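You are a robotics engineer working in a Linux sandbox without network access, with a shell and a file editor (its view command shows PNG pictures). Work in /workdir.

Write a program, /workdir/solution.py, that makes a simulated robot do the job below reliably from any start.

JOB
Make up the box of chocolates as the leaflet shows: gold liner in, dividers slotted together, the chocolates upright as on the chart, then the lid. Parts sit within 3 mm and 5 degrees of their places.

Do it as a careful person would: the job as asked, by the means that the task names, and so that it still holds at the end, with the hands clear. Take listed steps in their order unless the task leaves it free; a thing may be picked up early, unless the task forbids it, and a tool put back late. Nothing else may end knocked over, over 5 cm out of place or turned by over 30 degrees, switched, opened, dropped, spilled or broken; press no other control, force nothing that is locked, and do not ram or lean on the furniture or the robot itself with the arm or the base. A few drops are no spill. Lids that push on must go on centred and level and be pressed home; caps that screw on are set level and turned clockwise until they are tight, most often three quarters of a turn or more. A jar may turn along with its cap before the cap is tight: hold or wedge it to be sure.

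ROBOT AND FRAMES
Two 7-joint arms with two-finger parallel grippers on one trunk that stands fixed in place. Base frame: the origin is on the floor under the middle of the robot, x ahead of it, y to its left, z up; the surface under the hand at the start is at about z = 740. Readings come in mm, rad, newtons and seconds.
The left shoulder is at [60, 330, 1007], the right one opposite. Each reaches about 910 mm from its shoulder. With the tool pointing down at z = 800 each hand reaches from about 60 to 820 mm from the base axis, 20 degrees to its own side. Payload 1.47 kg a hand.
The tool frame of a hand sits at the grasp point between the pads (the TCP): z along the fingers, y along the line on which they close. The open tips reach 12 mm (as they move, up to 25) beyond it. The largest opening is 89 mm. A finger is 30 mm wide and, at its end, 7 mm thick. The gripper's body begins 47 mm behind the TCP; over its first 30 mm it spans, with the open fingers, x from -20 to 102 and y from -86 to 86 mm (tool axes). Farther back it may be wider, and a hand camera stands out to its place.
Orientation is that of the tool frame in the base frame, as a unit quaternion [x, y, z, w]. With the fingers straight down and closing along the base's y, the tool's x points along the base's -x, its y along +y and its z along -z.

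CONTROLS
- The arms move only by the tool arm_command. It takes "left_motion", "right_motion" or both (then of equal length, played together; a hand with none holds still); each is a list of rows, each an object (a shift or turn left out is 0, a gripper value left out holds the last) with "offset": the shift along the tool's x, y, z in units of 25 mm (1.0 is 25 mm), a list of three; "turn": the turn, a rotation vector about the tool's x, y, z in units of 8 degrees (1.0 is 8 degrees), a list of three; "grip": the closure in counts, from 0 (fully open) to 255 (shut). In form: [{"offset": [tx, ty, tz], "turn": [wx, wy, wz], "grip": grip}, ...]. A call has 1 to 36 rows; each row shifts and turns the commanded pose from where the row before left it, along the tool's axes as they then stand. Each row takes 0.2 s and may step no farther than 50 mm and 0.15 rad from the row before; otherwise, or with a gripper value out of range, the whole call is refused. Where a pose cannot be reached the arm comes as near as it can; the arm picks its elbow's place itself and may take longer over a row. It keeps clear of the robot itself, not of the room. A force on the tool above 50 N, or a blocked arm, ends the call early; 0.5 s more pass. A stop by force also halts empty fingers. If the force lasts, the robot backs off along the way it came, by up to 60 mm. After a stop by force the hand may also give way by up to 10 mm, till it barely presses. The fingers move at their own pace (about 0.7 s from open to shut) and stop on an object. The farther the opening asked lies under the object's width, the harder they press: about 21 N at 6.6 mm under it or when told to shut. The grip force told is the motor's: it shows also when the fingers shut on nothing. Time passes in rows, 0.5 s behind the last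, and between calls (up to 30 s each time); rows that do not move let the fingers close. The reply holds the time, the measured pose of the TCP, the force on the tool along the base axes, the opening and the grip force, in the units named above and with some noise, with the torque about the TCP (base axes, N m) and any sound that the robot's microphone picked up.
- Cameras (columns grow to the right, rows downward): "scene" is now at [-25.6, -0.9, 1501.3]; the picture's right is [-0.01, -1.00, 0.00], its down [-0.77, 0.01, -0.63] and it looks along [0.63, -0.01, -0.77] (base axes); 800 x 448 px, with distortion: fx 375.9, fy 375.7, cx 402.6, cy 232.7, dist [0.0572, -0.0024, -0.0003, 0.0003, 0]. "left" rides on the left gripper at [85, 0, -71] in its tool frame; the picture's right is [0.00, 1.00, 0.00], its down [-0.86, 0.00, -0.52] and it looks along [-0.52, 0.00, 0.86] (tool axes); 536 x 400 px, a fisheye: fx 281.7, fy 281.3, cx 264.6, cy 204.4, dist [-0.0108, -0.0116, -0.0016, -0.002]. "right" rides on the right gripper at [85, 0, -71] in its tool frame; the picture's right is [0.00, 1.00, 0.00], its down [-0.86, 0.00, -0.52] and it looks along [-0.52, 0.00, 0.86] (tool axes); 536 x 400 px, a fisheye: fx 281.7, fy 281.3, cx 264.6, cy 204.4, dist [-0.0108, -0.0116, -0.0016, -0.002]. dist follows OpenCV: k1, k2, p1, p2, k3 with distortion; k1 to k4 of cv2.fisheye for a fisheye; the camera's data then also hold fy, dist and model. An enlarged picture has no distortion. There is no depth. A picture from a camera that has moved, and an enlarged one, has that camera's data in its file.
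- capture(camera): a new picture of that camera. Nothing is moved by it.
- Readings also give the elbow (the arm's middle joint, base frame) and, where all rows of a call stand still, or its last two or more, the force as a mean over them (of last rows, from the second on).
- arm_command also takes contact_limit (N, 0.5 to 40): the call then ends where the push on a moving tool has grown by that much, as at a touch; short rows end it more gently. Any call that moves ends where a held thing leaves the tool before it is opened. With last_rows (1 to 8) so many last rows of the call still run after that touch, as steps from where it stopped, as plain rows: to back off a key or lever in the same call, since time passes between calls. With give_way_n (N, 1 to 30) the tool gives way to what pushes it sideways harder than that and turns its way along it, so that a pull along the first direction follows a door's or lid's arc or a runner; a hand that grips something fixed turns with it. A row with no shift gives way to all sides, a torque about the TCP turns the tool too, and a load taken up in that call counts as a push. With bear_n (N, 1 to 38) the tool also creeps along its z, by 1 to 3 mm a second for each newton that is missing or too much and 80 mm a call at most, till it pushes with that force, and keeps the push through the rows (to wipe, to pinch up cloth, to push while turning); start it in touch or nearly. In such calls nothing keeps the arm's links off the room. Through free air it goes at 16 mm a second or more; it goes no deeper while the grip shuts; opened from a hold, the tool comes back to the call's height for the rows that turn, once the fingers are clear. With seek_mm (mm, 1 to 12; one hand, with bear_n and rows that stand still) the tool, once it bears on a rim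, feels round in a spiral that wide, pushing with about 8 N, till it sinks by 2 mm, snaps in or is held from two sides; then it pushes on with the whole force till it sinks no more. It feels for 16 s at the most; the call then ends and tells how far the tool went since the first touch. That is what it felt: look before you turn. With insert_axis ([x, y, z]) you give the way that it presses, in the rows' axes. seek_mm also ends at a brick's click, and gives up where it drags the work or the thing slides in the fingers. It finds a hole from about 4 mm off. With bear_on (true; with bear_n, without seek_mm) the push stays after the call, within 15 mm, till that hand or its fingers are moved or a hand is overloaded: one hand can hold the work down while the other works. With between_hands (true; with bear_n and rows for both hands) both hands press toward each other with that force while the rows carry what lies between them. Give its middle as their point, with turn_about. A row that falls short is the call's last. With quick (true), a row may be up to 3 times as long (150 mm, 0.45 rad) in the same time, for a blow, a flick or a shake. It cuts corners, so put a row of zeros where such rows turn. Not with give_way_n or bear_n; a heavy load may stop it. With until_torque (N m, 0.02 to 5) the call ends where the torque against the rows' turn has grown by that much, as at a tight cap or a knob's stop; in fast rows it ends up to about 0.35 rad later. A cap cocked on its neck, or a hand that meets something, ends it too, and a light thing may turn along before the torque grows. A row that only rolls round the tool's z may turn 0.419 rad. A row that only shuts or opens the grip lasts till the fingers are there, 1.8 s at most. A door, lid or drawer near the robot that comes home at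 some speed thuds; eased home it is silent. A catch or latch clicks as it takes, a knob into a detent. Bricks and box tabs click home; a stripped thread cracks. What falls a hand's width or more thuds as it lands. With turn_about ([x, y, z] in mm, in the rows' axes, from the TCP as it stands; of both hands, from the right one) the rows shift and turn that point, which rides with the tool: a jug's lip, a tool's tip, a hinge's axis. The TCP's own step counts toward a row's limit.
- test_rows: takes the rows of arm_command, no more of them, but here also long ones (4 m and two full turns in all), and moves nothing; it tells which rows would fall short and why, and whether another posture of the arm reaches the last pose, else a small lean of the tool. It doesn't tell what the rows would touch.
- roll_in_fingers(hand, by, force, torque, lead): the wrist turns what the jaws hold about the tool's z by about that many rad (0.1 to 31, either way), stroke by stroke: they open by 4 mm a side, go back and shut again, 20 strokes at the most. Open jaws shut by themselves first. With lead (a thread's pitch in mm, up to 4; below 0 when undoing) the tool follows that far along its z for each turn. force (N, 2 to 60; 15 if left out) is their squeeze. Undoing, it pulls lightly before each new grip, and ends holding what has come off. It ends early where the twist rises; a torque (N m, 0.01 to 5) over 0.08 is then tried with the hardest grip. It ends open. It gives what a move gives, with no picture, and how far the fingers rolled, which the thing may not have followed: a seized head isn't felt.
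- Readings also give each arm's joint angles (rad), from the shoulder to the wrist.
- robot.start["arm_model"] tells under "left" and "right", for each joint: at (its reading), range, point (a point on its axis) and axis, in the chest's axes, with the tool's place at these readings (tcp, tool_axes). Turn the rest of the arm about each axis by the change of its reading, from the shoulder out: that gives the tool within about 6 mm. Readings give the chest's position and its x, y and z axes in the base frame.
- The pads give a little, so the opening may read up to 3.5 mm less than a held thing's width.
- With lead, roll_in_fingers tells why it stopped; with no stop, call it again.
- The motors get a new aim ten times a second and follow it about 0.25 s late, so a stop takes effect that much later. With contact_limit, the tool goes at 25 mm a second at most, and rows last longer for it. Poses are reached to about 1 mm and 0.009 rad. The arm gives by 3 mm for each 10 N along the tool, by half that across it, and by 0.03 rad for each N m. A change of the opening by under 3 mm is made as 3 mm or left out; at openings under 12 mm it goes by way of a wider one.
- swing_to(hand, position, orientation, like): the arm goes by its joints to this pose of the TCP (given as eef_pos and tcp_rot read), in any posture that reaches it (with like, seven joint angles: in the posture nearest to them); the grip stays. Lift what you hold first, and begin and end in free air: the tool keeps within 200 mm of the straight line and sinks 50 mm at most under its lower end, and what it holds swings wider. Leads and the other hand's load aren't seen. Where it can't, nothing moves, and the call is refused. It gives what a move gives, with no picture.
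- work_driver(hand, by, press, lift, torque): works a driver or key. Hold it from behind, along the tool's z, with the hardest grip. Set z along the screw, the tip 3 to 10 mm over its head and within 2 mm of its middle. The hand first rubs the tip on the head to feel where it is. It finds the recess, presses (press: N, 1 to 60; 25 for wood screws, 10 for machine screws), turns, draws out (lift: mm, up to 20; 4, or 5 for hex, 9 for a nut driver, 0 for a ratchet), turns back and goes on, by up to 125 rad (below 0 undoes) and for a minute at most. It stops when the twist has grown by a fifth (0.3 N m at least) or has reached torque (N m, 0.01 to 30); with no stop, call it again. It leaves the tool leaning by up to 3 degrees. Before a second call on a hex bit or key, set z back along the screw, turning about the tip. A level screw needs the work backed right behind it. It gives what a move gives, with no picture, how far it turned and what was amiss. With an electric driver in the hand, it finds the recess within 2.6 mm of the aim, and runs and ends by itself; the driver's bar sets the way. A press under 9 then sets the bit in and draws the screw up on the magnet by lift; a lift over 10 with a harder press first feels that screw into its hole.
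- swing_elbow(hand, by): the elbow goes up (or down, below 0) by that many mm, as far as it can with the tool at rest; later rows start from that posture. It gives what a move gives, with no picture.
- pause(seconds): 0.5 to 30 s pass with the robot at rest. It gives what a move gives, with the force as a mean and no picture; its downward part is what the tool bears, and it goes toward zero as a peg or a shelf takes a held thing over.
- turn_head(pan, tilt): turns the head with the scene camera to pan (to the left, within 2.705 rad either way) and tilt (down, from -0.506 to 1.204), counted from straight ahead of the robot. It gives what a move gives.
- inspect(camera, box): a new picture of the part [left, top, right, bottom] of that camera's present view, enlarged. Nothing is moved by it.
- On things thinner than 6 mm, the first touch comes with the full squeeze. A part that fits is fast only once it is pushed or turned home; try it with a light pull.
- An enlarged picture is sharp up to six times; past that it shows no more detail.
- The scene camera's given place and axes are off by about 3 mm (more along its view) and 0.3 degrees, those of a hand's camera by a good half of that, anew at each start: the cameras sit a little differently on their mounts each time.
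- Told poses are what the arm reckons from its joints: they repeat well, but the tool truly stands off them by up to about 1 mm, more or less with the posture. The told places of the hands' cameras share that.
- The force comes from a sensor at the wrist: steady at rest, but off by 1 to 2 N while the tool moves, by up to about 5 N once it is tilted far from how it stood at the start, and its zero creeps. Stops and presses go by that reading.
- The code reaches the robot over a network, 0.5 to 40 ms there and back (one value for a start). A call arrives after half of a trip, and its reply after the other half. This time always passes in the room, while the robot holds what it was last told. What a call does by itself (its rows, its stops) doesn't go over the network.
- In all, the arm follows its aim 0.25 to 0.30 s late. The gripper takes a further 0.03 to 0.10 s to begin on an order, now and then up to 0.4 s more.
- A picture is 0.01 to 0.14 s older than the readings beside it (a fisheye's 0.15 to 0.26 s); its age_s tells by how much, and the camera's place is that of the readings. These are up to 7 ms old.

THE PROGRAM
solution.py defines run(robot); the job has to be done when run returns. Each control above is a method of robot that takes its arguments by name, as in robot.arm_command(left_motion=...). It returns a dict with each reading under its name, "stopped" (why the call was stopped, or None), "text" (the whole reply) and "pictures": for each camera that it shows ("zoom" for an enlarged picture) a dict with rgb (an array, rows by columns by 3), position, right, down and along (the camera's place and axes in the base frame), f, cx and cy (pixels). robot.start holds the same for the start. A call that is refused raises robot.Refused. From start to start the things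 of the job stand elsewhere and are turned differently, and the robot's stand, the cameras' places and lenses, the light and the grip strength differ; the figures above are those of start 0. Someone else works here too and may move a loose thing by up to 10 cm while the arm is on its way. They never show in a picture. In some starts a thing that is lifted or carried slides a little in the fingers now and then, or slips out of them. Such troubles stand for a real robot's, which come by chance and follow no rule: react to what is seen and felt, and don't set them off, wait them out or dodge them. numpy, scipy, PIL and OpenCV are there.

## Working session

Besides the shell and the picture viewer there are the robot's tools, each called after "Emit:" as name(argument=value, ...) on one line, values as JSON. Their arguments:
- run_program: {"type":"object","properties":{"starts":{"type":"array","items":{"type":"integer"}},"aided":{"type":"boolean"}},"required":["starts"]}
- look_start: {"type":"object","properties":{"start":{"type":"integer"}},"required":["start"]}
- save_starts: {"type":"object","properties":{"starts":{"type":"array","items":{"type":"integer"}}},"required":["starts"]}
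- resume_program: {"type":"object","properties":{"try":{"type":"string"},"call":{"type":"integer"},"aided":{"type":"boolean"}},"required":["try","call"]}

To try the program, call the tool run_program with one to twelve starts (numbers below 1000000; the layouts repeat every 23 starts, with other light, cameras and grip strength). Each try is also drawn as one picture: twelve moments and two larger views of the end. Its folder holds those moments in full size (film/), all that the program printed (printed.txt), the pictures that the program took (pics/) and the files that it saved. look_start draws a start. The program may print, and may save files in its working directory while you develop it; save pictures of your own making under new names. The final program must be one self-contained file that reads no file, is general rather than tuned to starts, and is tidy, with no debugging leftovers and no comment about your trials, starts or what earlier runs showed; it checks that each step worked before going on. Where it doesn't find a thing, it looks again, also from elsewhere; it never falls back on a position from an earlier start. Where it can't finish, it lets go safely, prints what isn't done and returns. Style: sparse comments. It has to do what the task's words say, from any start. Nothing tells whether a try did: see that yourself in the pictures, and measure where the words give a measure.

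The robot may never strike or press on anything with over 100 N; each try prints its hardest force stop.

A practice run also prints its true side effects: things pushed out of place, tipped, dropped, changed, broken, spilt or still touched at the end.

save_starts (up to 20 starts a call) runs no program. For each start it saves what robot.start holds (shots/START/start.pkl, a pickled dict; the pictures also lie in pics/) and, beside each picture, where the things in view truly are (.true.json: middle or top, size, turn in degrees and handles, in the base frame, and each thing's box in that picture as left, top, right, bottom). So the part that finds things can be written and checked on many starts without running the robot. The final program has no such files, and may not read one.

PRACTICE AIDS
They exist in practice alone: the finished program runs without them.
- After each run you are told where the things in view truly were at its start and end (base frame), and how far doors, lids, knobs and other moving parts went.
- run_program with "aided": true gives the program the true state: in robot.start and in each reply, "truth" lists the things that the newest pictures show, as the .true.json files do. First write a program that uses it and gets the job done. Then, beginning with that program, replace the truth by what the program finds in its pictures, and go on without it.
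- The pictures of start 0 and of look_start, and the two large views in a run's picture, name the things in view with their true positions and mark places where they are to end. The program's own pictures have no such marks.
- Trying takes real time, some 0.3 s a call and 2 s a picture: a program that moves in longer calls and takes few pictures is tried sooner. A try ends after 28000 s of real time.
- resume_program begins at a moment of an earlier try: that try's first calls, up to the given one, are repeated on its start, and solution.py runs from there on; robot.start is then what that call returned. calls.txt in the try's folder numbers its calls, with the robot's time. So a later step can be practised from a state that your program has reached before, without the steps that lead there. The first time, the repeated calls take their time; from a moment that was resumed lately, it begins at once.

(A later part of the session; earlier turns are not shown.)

```bash
cd /workdir && cat src/f_job.py
```

```text
# ---------------------------------------------------------------- the job

CHART_ROWS = (('raspberry', 'white', 'green tea', 'dark'),
              ('gold foil', 'strawberry', 'strawberry', 'gold foil'),
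              ('dark', 'green tea', 'white', 'raspberry'))
PITCH, BOX_FLOOR, LINER_FLOOR, OFF_CENTRE = 42.0, 3.6, 2.1, 2.6
CELLS = [(kind, np.array([(column - 1.5) * PITCH, (1 - line) * PITCH, LINER_FLOOR + HEIGHT / 2]))
         for line, kinds in enumerate(CHART_ROWS) for column, kind in enumerate(kinds)]
DIVIDER_SEATS = ([pose([0, y, LINER_FLOOR]) for y in (-PITCH / 2, PITCH / 2)]
                 + [pose([x, 0, LINER_FLOOR], np.pi / 2 * Z) for x in (0, -PITCH, PITCH)])


class Job(Workplace):
    def __init__(self, robot):
        super().__init__(robot)
        self.stock_known, self.failed_at = True, []

    def easier(self, arm, T):
        """Of a pose for the load and the same half turned, the one that suits the arm."""
        def effort(T):
            tool = T @ inv(arm.hold)
            return 100 * (not arm.reaches(tool)) + abs(arm.split(tool)[6]) + arm.stretch(tool) / 200
        return min((T, T @ HALF_TURN), key=effort)

    def station_box(self):
        """Sets the box on even ground that both arms reach."""
        spots, far = self.free_spots((68 + 22, 89 + 22), self.box)
        if not len(spots):
            return
        spot = spots[np.argmin(far + 2 * np.maximum(450 - spots[:, 0], 0))]
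        arm = self.pick(self.box).arm
        goal = self.easier(arm, pose(spot, np.pi / 2 * Z))
        arm.go(shifted(arm.tool, 15 * Z))
        self.see_load(arm, arm.look(self.box.outline(10)))
        self.travel(arm, shifted(goal, 12 * Z) @ inv(arm.hold), 20.0)
        arm.feel(-Z, 16)
        self.let_go(arm)
        self.box.pose = pose([*self.box.place[:2], spot[2]], yaw_of(self.box.pose) * Z)

    def look_along(self, arm, over):
        """A divider's end is hard to tell from what lies behind it, so it is pictured before three backgrounds."""
        views, points = [], apply(inv(arm.tool), arm.load.outline(14))
        points[:, 0] = np.maximum(points[:, 0], 0)
        for T in (over @ pose(45 * X), over @ pose(-25 * X), over):
            if arm.reaches(T):
                before = arm.tool
                self.travel(arm, T)
                for view in views:
                    view.move(arm.tool @ inv(before))
                views += arm.look(apply(arm.tool, points))
        self.see_load(arm, views)
        self.see_base(arm.look(self.liner.outline(6)), 1.5)

    def look_past(self, arm, over):
        """Liner and lid hide the base: they are held aside, turned as they will go on, to see both."""
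        views, across = [], unit(over[:3, 1] * [1, 1, 0])
        bulge = (apply(over @ arm.hold, [0, 0, 0]) - over[:3, 3]) @ across
        for side in (-1, 1):
            T = shifted(over, 95 * side * across - 35 * unit(over[:3, 0] * [1, 1, 0]))
            T = lifted(T, T[2, 3] + 6 - room(self.heights(6), apply(T, arm.bulk())))
            if side * bulge > -10 and arm.stretch(T) < 640:
                self.travel(arm, T, 5.0)
                self.see_load(arm, arm.look(arm.load.outline(8)))
                views += arm.look(self.box.outline(12))
        self.see_base(views, 2.5)

    def lower(self, arm, seat, hover, near, level):
        """Brings the load over its seat on the base and feels its way down; tries again where it stands on a rim."""
        thing = arm.load
        seat = inv(self.base.pose) @ self.easier(arm, self.base.pose @ seat)

        def goal(rise, aside=(0, 0)):
            return self.base.pose @ pose([*aside, rise]) @ seat @ inv(arm.hold)

        for aside in 2 * max(near[:2]) * np.array([(0, 0), (0, 0), (1, 1), (-1, -1), (1, -1), (-1, 1)]):
            if thing in self.dividers:
                self.look_along(arm, goal(hover + 30))
                arm.go(goal(hover + 4), goal(hover))
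                self.see_base(arm.look(self.liner.outline(6)), 0.3)
            else:
                self.look_past(arm, goal(hover + 6))
                self.travel(arm, goal(hover), 0.0)
                self.see_load(arm, arm.look(thing.outline(8)))
            arm.trim(goal(hover, aside), near, level, 25)
            arm.feel(-self.base.pose[:3, 2], hover + 6, 2.0, 1.2)
            if thing is self.lid:
                arm.feel(-Z, max(apply(inv(self.base.pose @ seat), thing.place)[2], 1), 3.5, 1.0)
            self.note('lowered', (inv(self.base.pose @ seat) @ thing.pose))
            if apply(inv(self.base.pose @ seat), thing.place)[2] < 5:
                return self.base.pose @ seat
            arm.go(shifted(arm.tool, (goal(hover + 6) - arm.tool)[2, 3] * Z))
        raise Trouble(f"the {thing.name} doesn't go home")

    def confirm(self, arm, thing, seat):
        """Looks whether a part that has been let go sits in its place."""
        views = self.behold(arm, thing.outline(16), 110, yaw_of(arm.tool), 60 if thing in self.dividers else 30)
        thing.pose, quality = sure_fit(views, thing.shape, seat, [1, 1, 1.5, 0.015, 0.015, 0.01], self.covers(thing))
        miss = (thing.outline() - apply(seat, thing.shape.corners)) @ self.base.pose[:3, :3]
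        self.note('confirm', abs(miss).max(0), quality)
        if quality < 0.65 or abs(miss).max() > 3.5:
            raise Trouble(f"the {thing.name} doesn't sit right")
        self.packed.append(thing)

    def fit_liner(self):
        arm = self.pick(self.liner).arm
        seat = self.lower(arm, pose(BOX_FLOOR * Z), 14.0, [0.3, 0.3, 1.0], [0.007, 0.007, 0.003])
        self.let_go(arm)
        self.confirm(arm, self.liner, seat)
        self.liner.pose = pose([*self.liner.place[:2], seat[2, 3]], yaw_of(self.liner.pose) * Z) if self.is_level(self.box) else self.liner.pose

    def seek(self, divider):
        """Finds a divider that has strayed: where the table has changed since it stood in the rack, else on its way to the box."""
        before, gone = self.before
        divider.pose, shape, found = None, divider.shape, (None, 0.75)
        self.racked = [other for other in self.racked if other is not divider]
        self.fixed = self.survey.clutter(self.things)
        places = [(score, pose(self.survey.seen_at(point, TABLE + 18), yaw * Z), 0.5)
                  for point, yaw, score in self.survey.changes(before, gone, (gone.place + self.box.place) / 2)]
        places += [(0.55, gone.pose, 0.5)]
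        places += [(0, shifted(gone.pose, share * (self.box.place - gone.place)), np.pi / 2) for share in (0.25, 0.6, 1)]
        taken = [other.pose for other in self.dividers if other is not divider]
        for _, T, sweep in sorted(places, key=lambda place: -place[0]):
            for far, spare in ((160, 60), (110, 25)):
                near = Thing(shape, T)
                views = self.look_twice(near.outline(spare), far, yaw_of(T), 60)
                T, quality = find_strip(views, shape, near.pose, sweep, self.covers(near), taken)
                self.note('seek', near.place, np.degrees(yaw_of(near.pose)), '->', *(() if T is None else (apply(T, 9 * Z), np.degrees([yaw_of(T), angle(T[:3, 2], Z)]))), quality)
                if quality < 0.6 or room(self.heights(4), apply(T, skin(shape.blocks, 4.0))) > 5:
                    break
            else:
                found = max(found, (T, quality, views), key=lambda result: result[1])
            if found[1] > 0.82:
                break
        if found[0] is None:
            raise Trouble(f"the {divider.name} doesn't show")
        if self.lid.pose is not None:
            T, quality = fit(found[2], LID, self.lid.pose, [2, 2, 0.5, 0.003, 0.003, 0.015], self.covers(self.lid))
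            self.lid.pose = T if quality > 0.75 else self.lid.pose
        divider.pose = found[0]
        self.fixed = self.survey.clutter(self.things)

    def drag(self, divider):
        """Where the fingers have no room beside a lying divider, they press on it and slide it; returns whether they did."""
        bare, tight, wide = (self.heights(margin, [divider]) for margin in (0, 2, 2 if self.mishaps < 4 else 6))
        along, middle = unit(divider.pose[:3, 0] * [1, 1, 0]), divider.middle
        body, spots = apply(divider.pose, skin(divider.shape.blocks, 4.0)), middle + np.outer([0, -25, 25, -50, 50], divider.pose[:3, 0])
        shifts = [a * along + b * np.cross(Z, along) for a in (0, -30, 30, -60, 60) for b in (0, -8, 8, -16, 16, -30, 30)]
        arm, least = self.nearest(middle), min(room(bare, body), 0) - 1.5
        for shift in sorted(shifts, key=np.linalg.norm):
            hands = [apply(pinch(spot + shift, side * along, 0, 18, 0), hand_points(38)) for spot in spots for side in (-1, 1)]
            if max(room(wide, hand) for hand in hands) < -2.3 or min(room(bare, body + shift * share) for share in (0.5, 1)) < least:
                continue
            if not shift.any():
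                return False
            for T in [pinch(spot + 2 * unit(shift), side * along, 0, 0, -1) for spot in spots for side in (-1, 1)]:
                if arm.reaches(T) and min(room(tight, apply(shifted(T, shift * share), hand_points(0))) for share in (0, 1)) > -1:
                    self.note('drag', shift)
                    arm.grip(0)
                    self.travel(arm, shifted(T, 14 * Z), 5.0)
                    arm.feel(-Z, 19)
                    arm.play([row()] * 3 + [row(shift @ arm.tool[:3, :3] / 16)] * 16 + [row()], bear_n=4)
                    arm.go(shifted(arm.tool, 30 * Z))
                    return True
        return False

    def hand_over(self, giver):
        """The other hand takes a divider that is held by its long edges; the hands lean toward each other."""
        divider, taker = giver.load, next(arm for arm in self.arms if arm is not giver)
        self.see_load(giver, giver.look(divider.outline(8)))
        grasps = [g for g in face_grasps(np.eye(4)) if abs(g.tool[0, 3] - inv(giver.hold)[0, 3]) > 37 and g.tool[2, 2] < -0.999]
        spots, far = self.free_spots((20, 20), divider)
        heights, options = self.heights(12), []
        for spot in spots[np.argsort(far + 2 * np.maximum(450 - spots[:, 0], 0))[:600:100]]:
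            for yaw in np.add.outer([0, np.pi], [-0.5, 0, 0.5]).ravel():
                T = pose(spot, yaw * Z) @ pose(turn=np.pi / 4 * giver.sign * np.sign(np.cos(yaw)) * X)
                for grasp in grasps:
                    tools = {giver: T @ inv(giver.hold), taker: T @ grasp.tool}
                    rise = 20 - min(room(heights, apply(tool, arm.bulk())) for arm, tool in tools.items())
                    tools = {arm: shifted(tool, rise * Z) for arm, tool in tools.items()}
                    if all(arm.reaches(tool) and arm.sign * tool[1, 2] < -0.3 for arm, tool in tools.items()):
                        cost = grasp.cost + rise / 30 + sum(abs(arm.split(tool)[6]) for arm, tool in tools.items())
                        options.append((cost, len(options), tools[giver], grasp))
        if not options:
            raise Trouble('there is no room to pass the divider on')
        _, _, tool, grasp = min(options)
        self.travel(giver, tool)
        inside = grasp.tool
        taker.grip(20)
        taker.go(divider.pose @ inside @ pose(-150 * Z))
        views = []
        for step in ([-20, 0, -70], [0, 0, -45]):
            taker.go(divider.pose @ inside @ pose(step))
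            views += taker.look(divider.outline(8))
        hand = [(gripper(giver.opening), giver.tool, 1.0)]
        T, quality = sure_fit(views, divider.shape, divider.pose, [1.5, 1, 1, 0.05, 0.01, 0.01], hand)
        self.note('hand over', inv(divider.pose) @ T, quality, giver.split(giver.tool)[3:], taker.split(taker.tool)[3:])
        divider.pose = T if quality > 0.7 else divider.pose
        grasp.tool, grasp.arm = divider.pose @ inside, taker
        taker.go(grasp.tool @ pose(-15 * Z))
        taker.trim(grasp.tool @ pose(-15 * Z), 0.5)
        taker.feel(taker.tool[:3, 2], 15, 3.0)
        self.close_on(taker, divider, grasp)
        giver.load = None
        giver.grip(30)
        giver.go(giver.tool @ pose(-120 * Z))
        return taker

    def lay_down(self, arm):
        """Sets a divider that is held askew on even ground: on its edge if it is the right way up, else to fall flat."""
        divider = arm.load
        spots, far = self.free_spots((36, 96), divider)
        heights = self.heights(8)
        level = pose(turn=0.55 * (divider.tilt > 1.5) * X) @ pose(turn=np.arctan(arm.hold[2, 0] / arm.hold[0, 0]) * Y)
        for spot in spots[np.argsort(far + 2 * np.maximum(400 - spots[:, 0], 0))[::10]]:
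            for yaw in (-np.pi / 2, np.pi / 2):
                T = tool_down([0, 0, 0], yaw) @ level
                T = shifted(T, spot - apply(T @ arm.hold, 9 * Z))
                rise = 12 - room(heights, apply(T, arm.bulk()))
                if rise < 34 and arm.reaches(shifted(T, rise * Z)):
                    self.travel(arm, shifted(T, rise * Z))
                    arm.feel(-Z, 22)
                    return self.let_go(arm, 30 if divider.tilt > 1.5 else 13)
        raise Trouble('there is no room to lay the divider down')

    def take_divider(self, divider):
        """Returns the arm that holds the divider upright by its top edge."""
        if self.before is None:
            self.before = Survey(self.overview()), Thing(divider.shape, divider.pose)
        elif divider in self.racked and self.mishaps < 3:
            self.find_rack()
        elif not any(arm.load for arm in self.arms):
            self.seek(divider)
            if abs(divider.pose[2, 2]) < 0.4 and self.drag(divider):
                raise Trouble(f'there was no room to take the {divider.name}')
        grasp = self.pick(divider)
        if grasp.turn is None:
            return grasp.arm
        if grasp.arm.opening > 15.5:
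            return self.hand_over(grasp.arm)
        self.lay_down(grasp.arm)
        raise Trouble(f'the {divider.name} was askew in the fingers')

    def fit_divider(self, divider, seat):
        arm = self.take_divider(divider)
        across = abs((self.base.pose @ seat)[:3, 1])
        near, level = (0.45 - 0.3 * across, 0.0015) if divider.shape is LONG else (0.3 + 0.2 * across, 0.005)
        seat = self.lower(arm, seat, 21.5, [*near[:2], 1.0], [0.007, 0.007, level])
        self.let_go(arm)
        self.confirm(arm, divider, seat)
        divider.pose, self.before = seat, None

    def cell(self, index):
        return apply(self.liner.pose, CELLS[index][1])

    def free_cells(self, sweet, arm):
        others = [other.place for other in self.sweets if other is not sweet]
        return [index for index, (kind, _) in enumerate(CELLS)
                if kind == sweet.kind and index not in self.filled and arm.stretch(tool_down(self.cell(index) + 45 * Z, 0)) < 632
                and all(np.linalg.norm((place - self.cell(index))[:2]) > 30 for place in others)]

    def delivers(self, arm, thing):
        return thing.shape is not SWEET or bool(self.free_cells(thing, arm))

    def pack_chocolate(self, sweet):
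        grasp = self.pick(sweet)
        arm, upright = grasp.arm, sweet.tilt < 0.8
        free = self.free_cells(sweet, arm)
        if grasp.turn is not None or not free:
            self.set_aside(arm, grasp.turn or 0.0)
            if upright and not any(self.delivers(arm, sweet) for arm in self.arms):
                raise Trouble('there is no cell for a chocolate')
            return
        index = min(free, key=lambda i: np.linalg.norm(self.cell(i) - sweet.place))
        yaw = arm.outward(self.cell(index)) + np.clip(arm.split(arm.tool)[6], -1.6, 1.6)

        def goal(rise):
            T = tool_down([0, 0, 0], yaw)
            T[:2, 3] = (self.cell(index) - apply(T @ arm.hold, [0, 0, 0]))[:2]
            T[2, 3] = apply(self.liner.pose, CELLS[index][1] * [1, 1, 0] + LINER.hi[2] * Z)[2] + tip_reach(arm.opening) + rise
            return T

        self.travel(arm, goal(24))
        self.see_base(arm.look(self.liner.outline(6)), 1.0)
        self.see_load(arm, arm.look(sweet.outline(14)))
        arm.go(goal(14))
        arm.trim(goal(14), [0.4, 0.4, 1.0], 0.009)
        if arm.feel(-Z, arm.tool[2, 3] - goal(1.2)[2, 3], 2.5) and arm.tool[2, 3] > goal(3.5)[2, 3]:
            raise Trouble('the chocolate met something in the box')
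        self.note('release', inv(self.liner.pose @ pose(CELLS[index][1])) @ sweet.pose)
        self.let_go(arm)
        self.sweets.remove(sweet)
        sweet.pose = pose(self.cell(index))
        found = fit_chocolate(arm.look(sweet.outline(16)), sweet.place, [2.5, 2.5, 0.05], Z, 0.01)
        self.note('landed', inv(sweet.pose) @ found.pose, found.kind, found.quality)
        if found.quality < 2.2 or np.linalg.norm(found.place - sweet.place) > OFF_CENTRE:
            raise Trouble("a chocolate doesn't sit right in its cell")
        self.filled[index] = sweet

    def lift_out(self, sweet, index):
        """Takes a chocolate out of a cell, which leaves the fingers barely room; a try that fails centres it."""
        arm = self.nearest(sweet.place)
        square = round((arm.outward(sweet.place) - yaw_of(self.liner.pose)) / (np.pi / 2))

        def goal(rise, turn):
            return tool_down(self.cell(index) + (tip_reach(26) + rise) * Z, yaw_of(self.liner.pose) + turn * np.pi / 2)

        for turn in square + np.array([0, 1, 0, -1]):
            arm.grip(24)
            self.travel(arm, goal(40, turn), 5.0)
            self.see_base(arm.look(self.liner.outline(6)), 1.5)
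            arm.go(goal(16, turn))
            arm.trim(goal(16, turn), [0.3, 0.3, 1.0])
            for _ in range(3):
                arm.feel(-Z, arm.tool[2, 3] - goal(1, turn)[2, 3], 4.0, 1.0)
            if arm.tool[2, 3] < goal(5, turn)[2, 3]:
                arm.grip(27.5)
                arm.feel(-Z, arm.tool[2, 3] - goal(-2, turn)[2, 3], 10.0, 1.0)
            arm.grip(17.5)
            hold = inv(arm.tool) @ sweet.pose
            arm.play([row(-3 * Z)] * 9 + [row()])
            self.note('lift out', hold[:3, 3], arm.opening, arm.squeeze)
            if arm.opening > 19.5:
                hold[1, 3] = 0
                arm.load, arm.hold, arm.width = sweet, hold, arm.opening
                arm.grasp = Grasp(arm.tool, 24, arm.opening, 17.5, 0, turn=0.0)
                arm.grasp.arm = arm
                return
        raise Trouble("a chocolate doesn't come out of its cell")

    def cell_of(self, sweet, within):
        return next((i for i in range(len(CELLS)) if (abs(sweet.place - self.cell(i)) < [within, within, 6]).all()), None)

    def take_stock(self):
        """Looks into every cell and, if a chocolate is missing, on and round the box. What lies wrong counts as loose."""
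        yaw = yaw_of(self.box.pose) % np.pi - np.pi / 2
        views = self.look_twice(self.box.outline(12), 150, yaw, 40)
        self.see_base(views, 2.5)
        eye, reach, fits = np.mean([view.place for view in views], 0), np.ptp(self.box.outline(), axis=0)[:2] / 2, []
        for index in range(len(CELLS)):
            fits += [fit_chocolate(views, self.cell(index), [3, 3, 0.05], Z, 0.01), fit_chocolate(views, self.cell(index), [3, 3, 1.5])]
            fits[-2].quality += 0.5
        found = distinct(fits, 2.0, eye)
        self.sweets = [sweet for sweet in self.sweets if self.holder(sweet) or not self.over_box(sweet)]
        if len(found) + sum(self.doubt(sweet) < 2 for sweet in self.sweets) < len(CELLS) or self.mishaps > 2:
            views = self.look_twice(self.box.outline(50), 190, yaw, 50)
            found = distinct(found + self.scan(views, self.box.middle, reach + 35), 2.0, eye)
        known, self.filled, self.stock_known = self.filled, {}, True
        for sweet in found:
            index = self.cell_of(sweet, OFF_CENTRE + 1)
            self.note('stock', index, sweet.kind, sweet.place if index is None else sweet.place - self.cell(index), np.degrees(sweet.tilt), sweet.quality)
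            if (index is not None and (sweet.kind == CELLS[index][0] or sweet.kind is None and index in known)
                    and sweet.tilt < 0.1 and np.linalg.norm(sweet.place - self.cell(index)) < OFF_CENTRE):
                self.filled[index] = sweet
            else:
                self.add(sweet)

    def add(self, sweet):
        self.sweets = [other for other in self.sweets if np.linalg.norm(other.place - sweet.place) > 19] + [sweet]

    def doubt(self, sweet):
        return sum(np.linalg.norm(sweet.place - place) < 20 for place in self.failed_at) + 2 * (sweet.quality < SURE)

    def search(self):
        """Goes over the table with the hands' cameras, the likely places first, till chocolates show."""
        grid = [np.array([x, y, TABLE]) for x in (370, 550, 730, 880) for y in (-500, -250, 0, 250, 500)]
        grid.sort(key=lambda place: np.linalg.norm(place - self.lost_at))
        reach = np.array([90, 125, 0])
        for place in [sweet.place for sweet in self.sweets] + [self.lost_at] + grid:
            place = np.array([*place[:2], TABLE + 10])
            with contextlib.suppress(Trouble):
                views = self.look_twice(corners(place - 1.2 * reach, place + 1.2 * reach), 190, 0.0, 40)
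                found = [sweet for sweet in self.scan(views, place, reach) if not self.over_box(sweet)]
                for sweet in found:
                    self.add(sweet)
                if found:
                    return found
        if not self.sweets:
            raise Trouble("the next chocolate doesn't show")
        return self.sweets

    def over_box(self, sweet):
        return (abs(apply(inv(self.box.pose), sweet.place)) < BOX.hi)[:2].all()

    def set_aside(self, arm, turn):
        """Puts a chocolate down on even ground that both arms reach, turned by so much about the fingers' axis."""
        sweet = arm.load
        spots, far = self.free_spots((34, 34), sweet)
        cost = np.linalg.norm(spots - sweet.place, axis=1) + 20 * np.maximum(far - 660, 0)
        pitch = np.arctan2(arm.grasp.tool[2, 0], -arm.grasp.tool[2, 2]) + turn
        heights, wide = self.heights(2), self.heights(10)
        for spot in spots[np.argsort(cost)[:2000:8]]:
            for twist in (0, 0.8, -0.8, 1.6, -1.6):
                T = tool_down(spot, arm.outward(spot) + twist) @ pose(turn=pitch * Y)
                T = shifted(T, (spot - apply(T @ arm.hold, [0, 0, 0])) * [1, 1, 0])
                T = shifted(T, (1.5 - room(heights, apply(T, arm.bulk()))) * Z)
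                low = apply(T @ arm.hold, [0, 0, 0])[2] - spot[2] < 21
                if low and arm.reaches(T) and room(wide, apply(T, arm.bulk())) > 0.5:
                    self.travel(arm, shifted(T, 14 * Z))
                    arm.feel(-Z, 14)
                    self.let_go(arm)
                    axis = sweet.pose[:3, 2] if sweet.tilt > 0.8 else Z
                    sweet.pose = Chocolate([*sweet.place[:2], spot[2] + HEIGHT / 2], axis).pose
                    return
        raise Trouble('there is no room to set a chocolate down')

    def fit_lid(self):
        arm = self.pick(self.lid).arm
        seat = self.lower(arm, pose((13 - BOX_FLOOR) * Z), 17.0, [0.3, 0.3, 1.0], [0.007, 0.007, 0.003])
        for force in (4, 8):
            arm.feel(-Z, 5, force, 1.0)
            self.note('pressed', inv(seat) @ self.lid.pose, arm.force)
        self.let_go(arm)
        self.confirm(arm, self.lid, seat)

    def note(self, *a):
        pass

    def next_chocolate(self):
        if self.mishaps or not self.stock_known:
            self.take_stock()
        if len(self.filled) == len(CELLS):
            return
        likely = [sweet for sweet in self.sweets if self.over_box(sweet) or self.doubt(sweet) < 2]
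        sweet = min([arm.load for arm in self.arms if arm.load] or likely or self.search(),
                    key=lambda sweet: np.linalg.norm(sweet.place - self.box.place) + 100 * self.doubt(sweet))
        self.failed_at.append(sweet.place)
        if self.over_box(sweet) and not self.holder(sweet):
            self.stock_known = False
            if self.cell_of(sweet, 14) is not None:
                self.lift_out(sweet, self.cell_of(sweet, 14))
        self.pack_chocolate(sweet)
        self.failed_at.pop()

    def pack_chocolates(self):
        for _ in range(60):
            self.attempt(self.next_chocolate)
            if len(self.filled) == len(CELLS):
                self.attempt(self.take_stock)
                if len(self.filled) == len(CELLS):
                    return
        raise Trouble("the chocolates don't come right")

    def attempt(self, step, *arguments):
        """Runs a step; after a mishap it looks at the table again and starts the step anew."""
        for count in range(14):
            self.mishaps = count
            try:
                if count:
                    self.recover()
                return step(*arguments)
            except (Trouble, self.robot.Refused) as trouble:
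                self.note('TROUBLE', trouble)
                reason = str(trouble)
        raise Trouble(reason)

    def put_down(self, arm):
        """Sets down whatever the hand still holds, and takes the hand clear."""
        if arm.holds():
            spots, far = self.free_spots((arm.load.shape.hi[0] + 15,) * 2, arm.load)
            if len(spots):
                T = tool_down(spots[far.argmin()] + 90 * Z, arm.outward(spots[far.argmin()]))
                self.travel(arm, T)
            arm.feel(-Z, arm.tool[2, 3] - TABLE)
            self.let_go(arm)
        arm.load = None
        self.park(arm)

    def work(self):
        steps = [('finding the parts', self.attempt, self.begin), ('setting the box ready', self.attempt, self.station_box),
                 ('the liner', self.attempt, self.fit_liner),
                 *[('a ' + divider.name, self.attempt, self.fit_divider, divider, seat) for divider, seat in zip(self.dividers, DIVIDER_SEATS)],
                 ('the chocolates', self.pack_chocolates), ('the lid', self.attempt, self.fit_lid)]
        try:
            while steps:
                steps[0][1](*steps[0][2:])
                steps.pop(0)
            print('The box is made up.')
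        except Trouble as trouble:
            print(f'Not done, as {trouble}:', ', '.join(step[0] for step in steps))
        for arm in sorted(self.arms, key=lambda arm: arm.load is None):
            with contextlib.suppress(Trouble, self.robot.Refused):
                self.put_down(arm)


def run(robot):
    Job(robot).work()
```

```bash
cd /workdir && cat src/a_geom.py src/b_parts.py && cat dev/hook.py dev/e21.py
```

```text
"""Makes up the box of chocolates: liner, dividers, chocolates as on the chart, lid."""
import contextlib
import functools

import cv2
import numpy as np
from scipy import ndimage, optimize
from scipy.spatial.transform import Rotation

HANDS = ('left', 'right')
X, Y, Z = np.eye(3)
RANDOM = np.random.default_rng(1)


class Trouble(Exception):
    """A step that did not come off."""


# ---------------------------------------------------------------- geometry

def unit(v):
    v = np.asarray(v, float)
    return v / np.maximum(np.linalg.norm(v, axis=-1, keepdims=True), 1e-12)


def pose(p=(0, 0, 0), turn=(0, 0, 0)):
    """A 4 x 4 pose from a place and a rotation vector or matrix."""
    T = np.eye(4)
    turn = np.array(turn, float)
    T[:3, :3] = turn if turn.ndim == 2 else cv2.Rodrigues(turn)[0]
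    T[:3, 3] = p
    return T


def inv(T):
    return np.linalg.inv(T)


def apply(T, points):
    return np.asarray(points, float) @ T[:3, :3].T + T[:3, 3]


def shifted(T, by):
    return pose(by) @ T


def turned(T, turn, about):
    return pose(about, turn) @ pose(-np.asarray(about, float)) @ T


def rotvec(T):
    return Rotation.from_matrix(T[:3, :3]).as_rotvec()


def gap(A, B):
    """Distance (mm) and angle (rad) between two poses."""
    return np.linalg.norm(A[:3, 3] - B[:3, 3]), np.linalg.norm(rotvec(inv(A) @ B))


def yaw_of(T):
    return np.arctan2(T[1, 0], T[0, 0])


def angle(a, b):
    return np.arccos(np.clip(unit(a) @ unit(b), -1, 1))


def heading(yaw):
    return np.array([np.cos(yaw), np.sin(yaw), 0.0])


def corners(lo, hi):
    return np.array([[x, y, z] for x in (lo[0], hi[0]) for y in (lo[1], hi[1]) for z in (lo[2], hi[2])], float)


HALF_TURN = pose(turn=np.pi * Z)
DOWN = pose(turn=np.pi * Y)


# ---------------------------------------------------------------- shapes

class Shape:
    """Blocks (low and high corner) that make up a thing, and the edges that show on it."""

    def __init__(self, blocks, edges=(), colour=None, piece=12.0):
        self.blocks = np.array(blocks, float)
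        self.lo, self.hi = self.blocks[:, 0].min(0), self.blocks[:, 1].max(0)
        self.corners = corners(self.lo, self.hi)
        self.edges, self.colour = np.array(edges, float).reshape(-1, 2, 3), colour
        points = []
        for a, b in self.edges:
            count = max(1, round(np.linalg.norm(b - a) / piece))
            points += [a + np.outer((i + np.linspace(0.14, 0.86, 8)) / count, b - a) for i in range(count)]
        self.points = np.array(points)

    def hit(self, T, origin, rays, grow=0.0):
        """How far along each ray the thing begins."""
        o = apply(inv(T), origin)
        d = (rays @ T[:3, :3])[..., None, :]
        d = np.where(abs(d) < 1e-9, 1e-9, d)
        a, b = (self.blocks[:, 0] - grow - o) / d, (self.blocks[:, 1] + grow - o) / d
        near, far = np.minimum(a, b).max(-1), np.maximum(a, b).min(-1)
        return np.where((near < far) & (near > 0), near, np.inf).min(-1)

    def distance(self, T, points):
        p = apply(inv(T), points)[..., None, :]
        d = np.maximum(self.blocks[:, 0] - p, p - self.blocks[:, 1])
        return (np.linalg.norm(np.maximum(d, 0), axis=-1) + np.minimum(d.max(-1), 0)).min(-1)


def ring(a, b, z):
    c = [(-a, -b, z), (a, -b, z), (a, b, z), (-a, b, z)]
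    return [(c[i], c[(i + 1) % 4]) for i in range(4)]


def tray(length, width, height, wall, floor):
    a, b = length / 2, width / 2
    blocks = [((-a, -b, 0), (a, b, floor)),
              ((-a, -b, 0), (a, wall - b, height)), ((-a, b - wall, 0), (a, b, height)),
              ((-a, -b, 0), (wall - a, b, height)), ((a - wall, -b, 0), (a, b, height))]
    return blocks, (ring(a, b, height) + ring(a - wall, b - wall, height)
                    + ring(a, b, 0) + ring(a - wall, b - wall, floor))


def slab(lo, hi):
    c = corners(lo, hi)
    return [(lo, hi)], [(c[i], c[i | k]) for i in range(8) for k in (1, 2, 4) if not i & k]


def skin(blocks, spacing):
    """Points on the faces of blocks."""
    points = []
    for lo, hi in np.array(blocks, float):
        grid = np.stack(np.meshgrid(*[np.linspace(a, b, int((b - a) / spacing) + 2) for a, b in zip(lo, hi)]), -1)
        points.append(grid[((grid == lo) | (grid == hi)).any(-1)])
    return np.vstack(points)


def tip_reach(opening):
    """How far the finger tips lie beyond the TCP."""
    return np.sqrt(55 ** 2 - (opening / 2 - 9.2) ** 2) - 29.5


def gripper(opening):
    w, t = opening / 2, tip_reach(opening)
    blocks = [((-22, -52 - w / 2, -80), (22, 52 + w / 2, -43)), ((-40, -46, -150), (40, 46, -66))]
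    for s in (-1, 1):
        for x, y0, y1, z0, z1 in ((16, w, w + 7, t - 45, t), (14, w, w + 13, t - 45, t - 17),
                                  (18, w + 2, w + 20, t - 60, t - 42), (18, w / 2 + 2, w / 2 + 32, -60, t - 52)):
            blocks.append(((-x, min(s * y0, s * y1), z0), (x, max(s * y0, s * y1), z1)))
    return Shape(blocks)


@functools.cache
def hand_points(opening):
    """Points all over the hand, with its camera and wrist; all but the fingers are drawn a little large."""
    w = opening / 2
    body = [((-25, -62 - 0.6 * w, -82), (25, 62 + 0.6 * w, -40)), ((20, -36, -115), (107, 36, -44)),
            ((-46, -50, -290), (46, 50, -66))]
    return np.vstack([skin(gripper(opening).blocks[2:], 4.0), skin(body, 8.0)])


def finger_tips(opening):
    """The fingers' ends with the edges that make their outline in the hand's camera."""
    w, t = opening / 2, tip_reach(opening)
    blocks, edges = [], []
    for s in (-1, 1):
        for x0, x1, y0, y1, z in ((-14.6, 15, w, w + 2, t - 2.7), (-15, 15.8, w + 2, w + 7, t - 3.8)):
            blocks.append(((x0, min(s * y0, s * y1), t - 45), (x1, max(s * y0, s * y1), z)))
        edges += [((12, s * w, t - 2.7), (-12, s * w, t - 2.7)), ((-14.6, s * w, t - 5.7), (-14.6, s * w, t - 35)),
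                  ((15.8, s * (w + 7), t - 5), (15.8, s * (w + 7), t - 16)),
                  ((15.8, s * (w + 2.8), t - 3.8), (15.8, s * (w + 6.4), t - 3.8))]
    return Shape(blocks, edges, colour=(-0.33, -0.33, -0.33), piece=5.0)


# ---------------------------------------------------------------- the parts

RED, GOLD, PINK, WHITE, WOOD = (1, -1, 0), (-1, 1.25, -0.25), (0.6, -1, 0.4), (-0.5, 0, 0.5), (1.2, 0.5, -1.7)
OVER = pose(18 * Z, np.pi * X)


def divider(length, slots, colour, flip=False):
    """A strip with slots in its top or (flip) bottom edge. Its short edges count thrice: they alone place it lengthwise."""
    half = length / 2
    blocks, edges = [((-half, -1, 0), (half, 1, 9))], ring(half, 1, 0)
    edges += [((x, y, 0), (x, y, 18)) for x in (-half, half) for y in (-1, 1)]
    edges += [((x + side, y, 9), (x + side, y, 15)) for x in slots for side in (-1.5, 1.5) for y in (-1, 1)]
    for a, b in np.reshape([-half, *np.add.outer(slots, [-1.5, 1.5]).ravel(), half], (-1, 2)):
        blocks.append(((a, -1, 9), (b, 1, 15)))
        a, b = a + 1.5 * (a > -half), b - 1.5 * (b < half)
        blocks.append(((a, -1, 15), (b, 1, 18)))
        edges += [np.add(edge, (a + b) / 2 * X) for edge in ring((b - a) / 2, 1, 18)]
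    edges += 2 * [(p, q) for p, q in edges if p[1] != q[1]]
    T = OVER if flip else np.eye(4)
    shape = Shape(np.sort(apply(T, blocks), 1), apply(T, edges), colour)
    shape.slots = apply(T, [(x, 0, z) for x in slots for z in (12, 14, 16)])
    return shape


def liner():
    blocks, edges = tray(170, 128, 20.7, 1.72, 2.1)
    for x in (-80.8, 80.8):
        for y in (-23.5, -18.5, 18.5, 23.5):
            blocks.append(((x - 2.5, y - 1, 0), (x + 2.5, y + 1, 18)))
            edges += [np.add(edge, (x, y, 0)) for edge in ring(2.5, 1, 18)]
    return Shape(blocks, edges, GOLD)


def lid():
    blocks, edges = slab((-89, -68, 0), (89, 68, 21))
    for s in (-1, 1):
        for side in (-7, 7):
            edges += [((s * 35, side, 21.1), (s * 88, side, 21.1)), ((side, s * 12, 21.1), (side, s * 67, 21.1))]
    return Shape(blocks + [((-31, -9.5, 21), (31, 9.5, 39))], edges, RED)


BOX, LINER, LID = Shape(*tray(178, 135.8, 13.8, 2.76, 3.6), RED), liner(), lid()
LONG, SHORT = divider(165, (-42, 0, 42), WHITE), divider(123, (-21, 21), PINK, True)
BOARD = Shape(*slab((-170, -430, 0), (170, 430, 8)), WOOD, piece=24)
RACK, LEAFLET = Shape([((-46, -52, -5), (46, 112, 7))]), Shape([((0, -218, 0), (8, 218, 303))])
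CHART = Shape([((-93, -67, -2), (93, 67, 0))])
SWEET = Shape([((-a, -b, -10.5), (a, b, 11.5)) for a, b in ((13.5, 6), (11, 11), (6, 13.5))])

TABLE, CELL = 740.0, 2.0
MAP = np.stack(np.meshgrid(np.arange(200, 1100, CELL), np.arange(-660, 660, CELL), [756.0], indexing='ij'), -1)[:, :, 0]


def cells(points):
    index = np.rint((np.asarray(points)[..., :2] - MAP[0, 0, :2]) / CELL).astype(int)
    return tuple(np.moveaxis(np.clip(index, 0, np.array(MAP.shape[:2]) - 1), -1, 0))


class Thing:
    def __init__(self, shape, T, name=''):
        self.shape, self.pose, self.name = shape, T, name

    @property
    def place(self):
        return self.pose[:3, 3]

    @property
    def middle(self):
        return apply(self.pose, (self.shape.lo + self.shape.hi) / 2)

    @property
    def tilt(self):
        return angle(self.pose[:3, 2], Z)

    def outline(self, grow=0.0):
        return apply(self.pose, corners(self.shape.lo - grow, self.shape.hi + grow))

    def top(self):
        """A map of the thing's height."""
        heights = np.zeros(MAP.shape[:2])
        i, j = cells(self.outline(1.0))
        part = np.s_[i.min():i.max() + 1, j.min():j.max() + 1]
        sky = self.place + 1e6 * Z
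        heights[part] = np.maximum(sky[2] - 0.3 - self.shape.hit(self.pose, sky, unit(MAP[part] - sky), 0.3), 0)
        return heights


# ======== dev hooks
import sys, pickle, time, json, glob, os, traceback
np.set_printoptions(precision=2, suppress=True, linewidth=220)
NOW = {'t': 0, 'n': 0, 'fits': []}
_read = Arm.read
def _r(self, reply):
    _read(self, reply); self.reply = reply; NOW['t'] = reply['time_s']
    if reply.get('stopped'): log('   stop', self.side, reply['stopped'][:110], self.tool[:3, 3], 'F', self.force, 'w', self.opening)
Arm.read = _r
def log(*a):
    print('%5.0f' % NOW['t'], *[show(x) if isinstance(x, np.ndarray) and x.shape == (4, 4) else round(float(x), 2) if isinstance(x, (float, np.floating)) else x for x in a])
def keep(name, obj):
    pickle.dump(obj, open(name + '.pkl', 'wb'))
def vdump(v):
    return dict(rgb=v.rgb.astype(np.uint8), f=v.f, centre=v.centre, T=v.T, screens=[(s.blocks, p) for s, p in v.screens])
def show(T):
    return '%s %s' % (np.round(T[:3, 3], 2), np.round(np.degrees(rotvec(T)), 2))
def sname(shape):
    return next((k for k, v in globals().items() if v is shape), None)
def truth():
    layout = int(os.getcwd().split('start')[-1].split('_')[0].split('/')[0]) % 23
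    seen = {}
    for f in glob.glob(f'/workdir/shots/{layout}/pics/*.true.json'):
        for t in json.load(open(f))['things']: seen[(t['name'], tuple(t['centre']))] = t
    return [seen[k] for k in sorted(seen)]
_fit, _fitc = sure_fit, fit_chocolate
def dump(**k):
    NOW['n'] += 1
    os.makedirs('fits', exist_ok=True)
    for v in k['views']:
        v['rgb'] = cv2.imencode('.jpg', v['rgb'], [cv2.IMWRITE_JPEG_QUALITY, 97, cv2.IMWRITE_JPEG_SAMPLING_FACTOR, cv2.IMWRITE_JPEG_SAMPLING_FACTOR_444])[1]
    keep('fits/%d' % NOW['n'], k)
    return '#%d' % NOW['n']
def sure_fit(views, shape, T, spread, others=(), pivot=None):
    r = _fit(views, shape, T, spread, others, pivot)
    who = sys._getframe(1).f_code.co_name
    if sname(shape) and who not in ('find', 'find_board', 'fit_strip'):
        n = dump(views=[vdump(v) for v in views], shape=sname(shape), T=T, spread=spread, pivot=pivot, others=[(sname(s) or s.blocks, p, m) for s, p, m in others], result=r)
        log('   fit', n, who, sname(shape), inv(T) @ r[0] if pivot is None else inv(pivot) @ r[0] @ inv(T) @ pivot, 'q', r[1])
    return r
def fit_chocolate(views, centre, spread, axis=None, lean=0.2, count=700):
    r = _fitc(views, centre, spread, axis, lean, count)
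    who = sys._getframe(1).f_code.co_name
    if who not in ('find_chocolates', 'scan', '<listcomp>') and not (who == 'take_stock' and NOW.get('stock') is views):
        NOW['stock'] = views
        n = dump(views=[vdump(v) for v in views], shape='SWEET', T=np.array(centre), spread=spread, axis=axis, lean=lean, result=(r.pose, r.quality))
        log('   fit', n, who, r.kind, r.place, r.place - centre, 'tilt %.0f' % np.degrees(r.tilt), 'q', r.quality)
    return r
def _note(self, *a):
    log(' ', *a)
    if a[0] == 'TROUBLE':
        NOW['troubles'] = NOW.get('troubles', 0) + 1
        if NOW['troubles'] > NOW.get('limit', 11): raise RuntimeError('too many troubles')
Job.note = _note
def wrap(cls, name, after=None):
    f = getattr(cls, name)
    def g(self, *a, **k):
        if after is None: log(name, *[x.name for x in a if isinstance(x, Thing)], *[x.place for x in a if isinstance(x, Thing) and x.pose is not None])
        r = f(self, *a, **k)
        if after: after(self, r, *a)
        return r
    setattr(cls, name, g)
_strip = find_strip
def find_strip(views, shape, line, sweep, others, taken):
    t0 = time.time(); r = _strip(views, shape, line, sweep, others, taken)
    log('   fit', dump(views=[vdump(v) for v in views], shape=sname(shape), line=line, taken=taken, truth=NOW.get('truth'), others=[(sname(s) or s.blocks, p, m) for s, p, m in others], result=r), 'strip', '%.0f s' % (time.time() - t0))
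    return r
for _n in ('hand_over', 'lay_down', 'lift_out', 'take_stock', 'search', 'look_elsewhere', 'station_box', 'fit_liner', 'fit_divider', 'pack_chocolate', 'set_aside', 'fit_lid'): wrap(Job, _n)
wrap(Job, 'look_round', lambda s, r, *a: log('look_round', len(s.sweets), 'box', s.box.pose, 'board', s.board))
wrap(Job, 'pick', lambda s, g, *a: log('  picked', g.arm.side, 'w', g.arm.opening, 'N', g.arm.squeeze, 'split', g.arm.split(g.tool)[3:], 'stretch %.0f' % g.arm.stretch(g.tool), 'turn', g.turn))
def _kept(s, r, *a):
    NOW['sv'] = NOW.get('sv', 0) + 1
    keep('survey%d' % NOW['sv'], dict(views=[vdump(v) for v in s.survey.views], board=s.board, before=s.before and ([vdump(v) for v in s.before[0].views], sname(s.before[1].shape), s.before[1].pose), things=[(t.name, t.pose, t in s.packed) for t in s.things]))
wrap(Job, 'look_round', _kept)
_trim = Arm.trim
def trim(self, goal, *a, **k):
    t = NOW['t']; r = _trim(self, goal, *a, **k)
    if NOW['t'] - t > 5 or not r: log('   trim', r, '%.0fs' % (NOW['t'] - t), goal[:3, 3] - self.tool[:3, 3], 1000 * rotvec(goal @ inv(self.tool)))
    return r
Arm.trim = trim
_raise = Arm.raise_elbow
def raise_elbow(self, sway):
    e, t, T = self.elbow, NOW['t'], self.tool; _raise(self, sway)
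    if NOW['t'] > t: log('   elbow', self.side, e, self.elbow, '%.1fs' % (NOW['t'] - t), gap(T, self.tool)[0], self.reply[self.side + '_joint angles'])
Arm.raise_elbow = raise_elbow
_scan = Job.scan
def scan(self, views, middle, reach):
    t0 = time.time(); r = _scan(self, views, middle, reach)
    n = dump(views=[vdump(v) for v in views], shape='SCAN', middle=middle, reach=reach, truth=NOW.get('truth'))
    log('   scan', n, '%.0f s' % (time.time() - t0), [(s.kind, s.place.round().tolist(), round(np.degrees(s.tilt)), round(float(s.quality), 1)) for s in r if self.cell_of(s, 3) is None])
    return r
Job.scan = scan
_look = Arm.look
def look(self, points):
    before = self.tool; r = _look(self, points)
    if NOW.get('v'): log('      look', inv(before) @ r[0].tool, inv(before) @ r[-1].tool, len(r))
    return r
Arm.look = look
_run = run
def run(robot):
    sys.stdout = open('log.txt', 'w', buffering=1)
    inspect = robot.inspect
    def looked(**k):
        r = inspect(**k); NOW['truth'] = r.get('truth'); return r
    robot.inspect = looked
    t0 = time.time()
    try:
        _run(robot)
    except Exception:
        traceback.print_exc(file=sys.stdout)
    log('end, real %.0f s' % (time.time() - t0))

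import random
R = random.Random(int(os.getcwd().split('start')[-1].split('_')[0]))
_lower = Job.lower
DROP = {"left": 0}; NOW["limit"] = 45
def lower(self, arm, seat, hover, near, level):
    if arm.load in self.dividers and DROP['left']:
        DROP['left'] -= 1
        goal = self.easier(arm, self.base.pose @ seat) @ pose((hover + 36) * Z) @ inv(arm.hold)
        rows = arm.rows([lifted(arm.tool, arm.tool[2, 3] + 15), goal], 30.0)
        k = R.choice([0, 2, R.randrange(len(rows)), R.randrange(len(rows)), R.randrange(len(rows)), R.randrange(len(rows))])
        log('DROP at row', k, 'of', len(rows))
        if k == 0: arm.grip(8)
        else:
            rows[k]['grip'] = 200
            arm.play(rows[:k + 3] + [row()] * 3)
    return _lower(self, arm, seat, hover, near, level)
Job.lower = lower
_seek = Job.seek
def seek(self, divider):
    try: _seek(self, divider)
    finally:
        t = NOW.get('truth'); t = t if isinstance(t, list) else (t or {}).get('things', [])
        log('  TRUE', [(x['centre'], x.get('turn_deg', x.get('turn'))) for x in t if x['name'] == divider.name and all(d is divider or d.pose is None or np.linalg.norm(d.middle - x['centre']) > 7 for d in self.dividers)])
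Job.seek = seek
def work(self):
    self.begin()
    self.attempt(self.station_box)
    self.attempt(self.fit_liner)
    for divider, seat in zip(self.dividers, DIVIDER_SEATS):
        DROP['left'] = 1
        try: self.attempt(self.fit_divider, divider, seat)
        except Trouble:
            log('GAVE UP'); break
    for arm in self.arms: self.put_down(arm)
Job.work = work
```

```bash
cd /workdir && cat dev/e25.py; cat dev/sm.sh dev/sh.sh; cat dev/ed.py; ls runs | tail -30
```

```text
def work(self):
    self.begin()
    S0 = int(os.getcwd().split('start')[-1].split('_')[0])
    V = ['steps', 'ask16', 'pitch.5', 'roll+', 'roll-', 'yaw', 'press', 'end', 'steps2', 'pitch.9', 'bigroll+', 'bigroll-', 'pitch-.4', 'ask17']
    V = V[::1 if S0 % 2 else -1] * 2
    for k, d in enumerate(self.dividers):
        if not V: break
        arm = self.pick(d).arm
        spot = np.array([[330, -260, 740], [410, -260, 740], [330, -430, 740], [410, -430, 740], [370, -110, 740]][k], float)
        T = tool_down([0, 0, 0], -np.pi / 2) @ pose(turn=-0.6 * X)
        if (T @ arm.hold)[1, 0] * np.sign((T @ arm.hold)[0, 2]) < 0: log('other way')
        T = shifted(T, spot - apply(T @ arm.hold, 9 * Z)); T = shifted(T, (6 - room(self.heights(4), apply(T, arm.bulk()))) * Z)
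        self.travel(arm, T); self.let_go(arm, 40)
        near = Thing(d.shape, pose(spot, np.pi / 2 * Z)); d.pose = None
        while V:
            views = self.look_twice(near.outline(40), 110, yaw_of(near.pose), 60)
            T, q = find_strip(views, d.shape, near.pose, 0.5, [], [o.pose for o in self.dividers if o is not d])
            if T is None: break
            d.pose = near.pose = T
            if T[0, 2] < 0.8: log('turned over', T[:3, 2]); break
            v = V.pop(0)
            along = unit(d.pose[:3, 0] * [1, 1, 0]); pitch = float(v[5:]) if 'pitch' in v else 0
            x = d.shape.hi[0] + 4 if v == 'end' else 25
            G = min((pinch(d.middle + x * along, s * along, pitch, 18, 1) for s in (1, -1)), key=lambda T: abs(arm.split(T)[6]))
            if 'roll' in v: G = turned(G, (0.25 if 'big' in v else 0.03) * float(v[-1] + '1') * Y, d.middle)
            if v == 'yaw': G = turned(G, 0.2 * Z, G[:3, 3])
            arm.grip(34 if v == 'yaw' else 30 if 'big' in v else 24)
            self.travel(arm, shifted(G, 15 * Z), 0.0); arm.trim(shifted(G, 15 * Z), 0.7)
            arm.feel(-Z, 21, 2.5); z0 = arm.tool[2, 3]; tr = []
            if v == 'press': arm.feel(-Z, 5, 12, 1)
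            if v == 'steps2': arm.play([row()] * 4, bear_n=4)
            for w in (21, 18, 15, 12, 0) if 'steps' in v else (19.5, 16.5) if v == 'ask17' else (15.5,) if v == 'ask16' else (15.5, 0):
                arm.grip(w); tr.append('%.1f/%.1f' % (arm.opening, arm.tool[2, 3] - z0))
            arm.play([row(-5 * Z)] * 2 + [row()] * 2); w2 = arm.opening
            log('RESULT', d.name[:5], v, *tr, 'then %.1f N %.0f' % (w2, arm.squeeze))
            if arm.squeeze > 5 and w2 > 1: arm.feel(-Z, 10, 2.5)
            arm.grip(30); arm.go(shifted(arm.tool, 40 * Z))
Job.work = work
#!/bin/bash
# sm.sh RUNPREFIX : summary
for d in /workdir/runs/$1*; do echo "== ${d##*/} lowered $(grep -c lowered $d/log.txt) aside $(grep -c set_aside $d/log.txt) $(tail -1 $d/log.txt)"; grep "TROUBLE\|Error\|made up\|Not done\|DROP\|  drag\|hand_over$\|lay_down\|lift_out\|search$\|look_elsewhere" $d/log.txt | cut -c1-110; done
#!/bin/bash
# sh.sh RUN t0 t1 : compact log
awk -v a=$2 -v b=$3 '$1+0>=a && $1+0<=b' /workdir/runs/$1*/log.txt | grep -v "${4:-NOTHING}" | grep -v 'fit #[0-9]* \(see_base\|confirm\|strip\)\|trim\|elbow\|lowered\|look_round\|fit_divider' | sed 's/stopped in row \([0-9]*\) ([a-z]* hand): the force on the tool changed by as much as was asked; the commanded[^[]*/touch \1 /; s/stopped in row [0-9]* ([a-z]* hand)://; s/; the commanded[^[]*/ /; s/, None//g; s/\.0\([],]\)/\1/g; s/  */ /g' | cut -c1-140
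def sub(p, *pairs):
    p='/workdir/'+p
    s=open(p).read()
    for a,b in pairs:
        assert a in s, (p,a)
        s=s.replace(a,b)
    open(p,'w').write(s)
def between(p,a,b,new):
    p='/workdir/'+p
    s=open(p).read(); i=s.index(a); j=s.index(b,i) if b else len(s)
    open(p,'w').write(s[:i]+new+s[j:])
040_start133
040_start134
040_start135
040_start136
040_start137
040_start138
040_start139
041_start140
041_start141
041_start142
041_start143
041_start144
041_start145
041_start146
041_start147
041_start148
041_start149
041_start150
041_start151
042_start141
042_start144
042_start145
042_start146
043_start141
044_start141
045_start141
046_start141
047_start141
048_start141
048_start164
```

```bash
cd /workdir && grep -n "drag\|TRUE\|TROUBLE\|DROP" runs/041_start149/log.txt | cut -c1-170 | tail -42; grep -rn "test_rows" dev/*.py | head -3; grep -rh "would fall short" runs/*/log.txt runs/*/printed.txt 2>/dev/null | head -3 | cut -c1-600
```

```text
201: 1273   TRUE [([678.0, -181.0, 761.0], None)]
209: 1312   TROUBLE the long divider slipped in the fingers
217: 1344   TRUE [([654.0, -36.0, 749.0], None)]
222: 1379   TROUBLE the long divider is not in the fingers
233: 1462   TRUE [([660.0, -29.0, 749.0], None)]
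237: 1499   TROUBLE the long divider is not in the fingers
242: 1526   TRUE [([662.0, -27.0, 749.0], None)]
265: 1667 DROP at row 1 of 16
266: 1669   TROUBLE the short divider slipped in the fingers
271: 1694   TRUE [([640.0, -179.0, 762.0], None)]
287: 1772 DROP at row 0 of 16
288: 1773   TROUBLE the short divider slipped in the fingers
299: 1841   TRUE [([601.0, -180.0, 761.0], None)]
300: 1841   drag [-8.    0.06 -0.  ]
302: 1860   TROUBLE there was no room to take the short divider
308: 1886   TRUE [([596.0, -180.0, 761.0], None)]
309: 1886   drag [16.  -0.1  0. ]
311: 1910   TROUBLE there was no room to take the short divider
317: 1936   TRUE [([601.0, -180.0, 761.0], None)]
318: 1936   drag [-8.    0.07 -0.  ]
320: 1961   TROUBLE there was no room to take the short divider
326: 1987   TRUE [([596.0, -179.0, 761.0], None)]
327: 1987   drag [30.   -0.28  0.  ]
329: 2012   TROUBLE there was no room to take the short divider
336: 2039   TRUE [([620.0, -179.0, 761.0], None)]
340: 2068   TROUBLE the short divider is not in the fingers
347: 2095   TRUE [([619.0, -179.0, 761.0], None)]
351: 2125   TROUBLE the short divider is not in the fingers
363: 2175   TRUE [([612.0, -179.0, 762.0], None)]
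368: 2211   TROUBLE the short divider was askew in the fingers
381: 2277   TRUE [([321.0, 0.0, 741.0], None)]
382: 2277   TROUBLE the short divider doesn't show
394: 2349   TRUE [([321.0, 0.0, 741.0], None)]
396: 2363   TROUBLE the short divider is not where it was
407: 2428   TRUE [([321.0, 0.0, 741.0], None)]
408: 2428   TROUBLE the short divider doesn't show
419: 2501   TRUE [([321.0, 0.0, 741.0], None)]
422: 2519   TROUBLE the short divider is not where it was
433: 2590   TRUE [([321.0, 0.0, 741.0], None)]
434: 2590   TROUBLE the short divider doesn't show
445: 2663   TRUE [([321.0, 0.0, 741.0], None)]
452: 2691   TROUBLE the short divider slipped in the fingers
{'stopped': None, 'text': 'right hand would fall short: row 16 (row 16: the arm is stretched; short by 115.0 mm and 0.017 rad; no clear posture reaches the last pose from here)', 'right hand would fall short': 'row 16 (row 16: the arm is stretched; short by 115.0 mm and 0.017 rad; no clear posture reaches the last pose from here)', 'truth': [{'name': 'red box bottom', 'centre': [585.0, -70.0, 754.0], 'size': [178.0, 136.0, 13.0], 'yaw': -90.0, 'tilt': 0, 'foot_top_z': [748.0, 761.0]}, {'name': 'gold liner', 'centre': [737.0, 180.0, 758.0], 'size': [170.0, 128.0, 21.0], 'yaw': -90.0, 'tilt': 0,
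right hand would fall short: row 1, 2, 3, 4, 5 (row 1: joint 1 at its end (1 is at the shoulder); short by 24.0 mm and 0.0 rad; another posture of the arm reaches the last pose)
```

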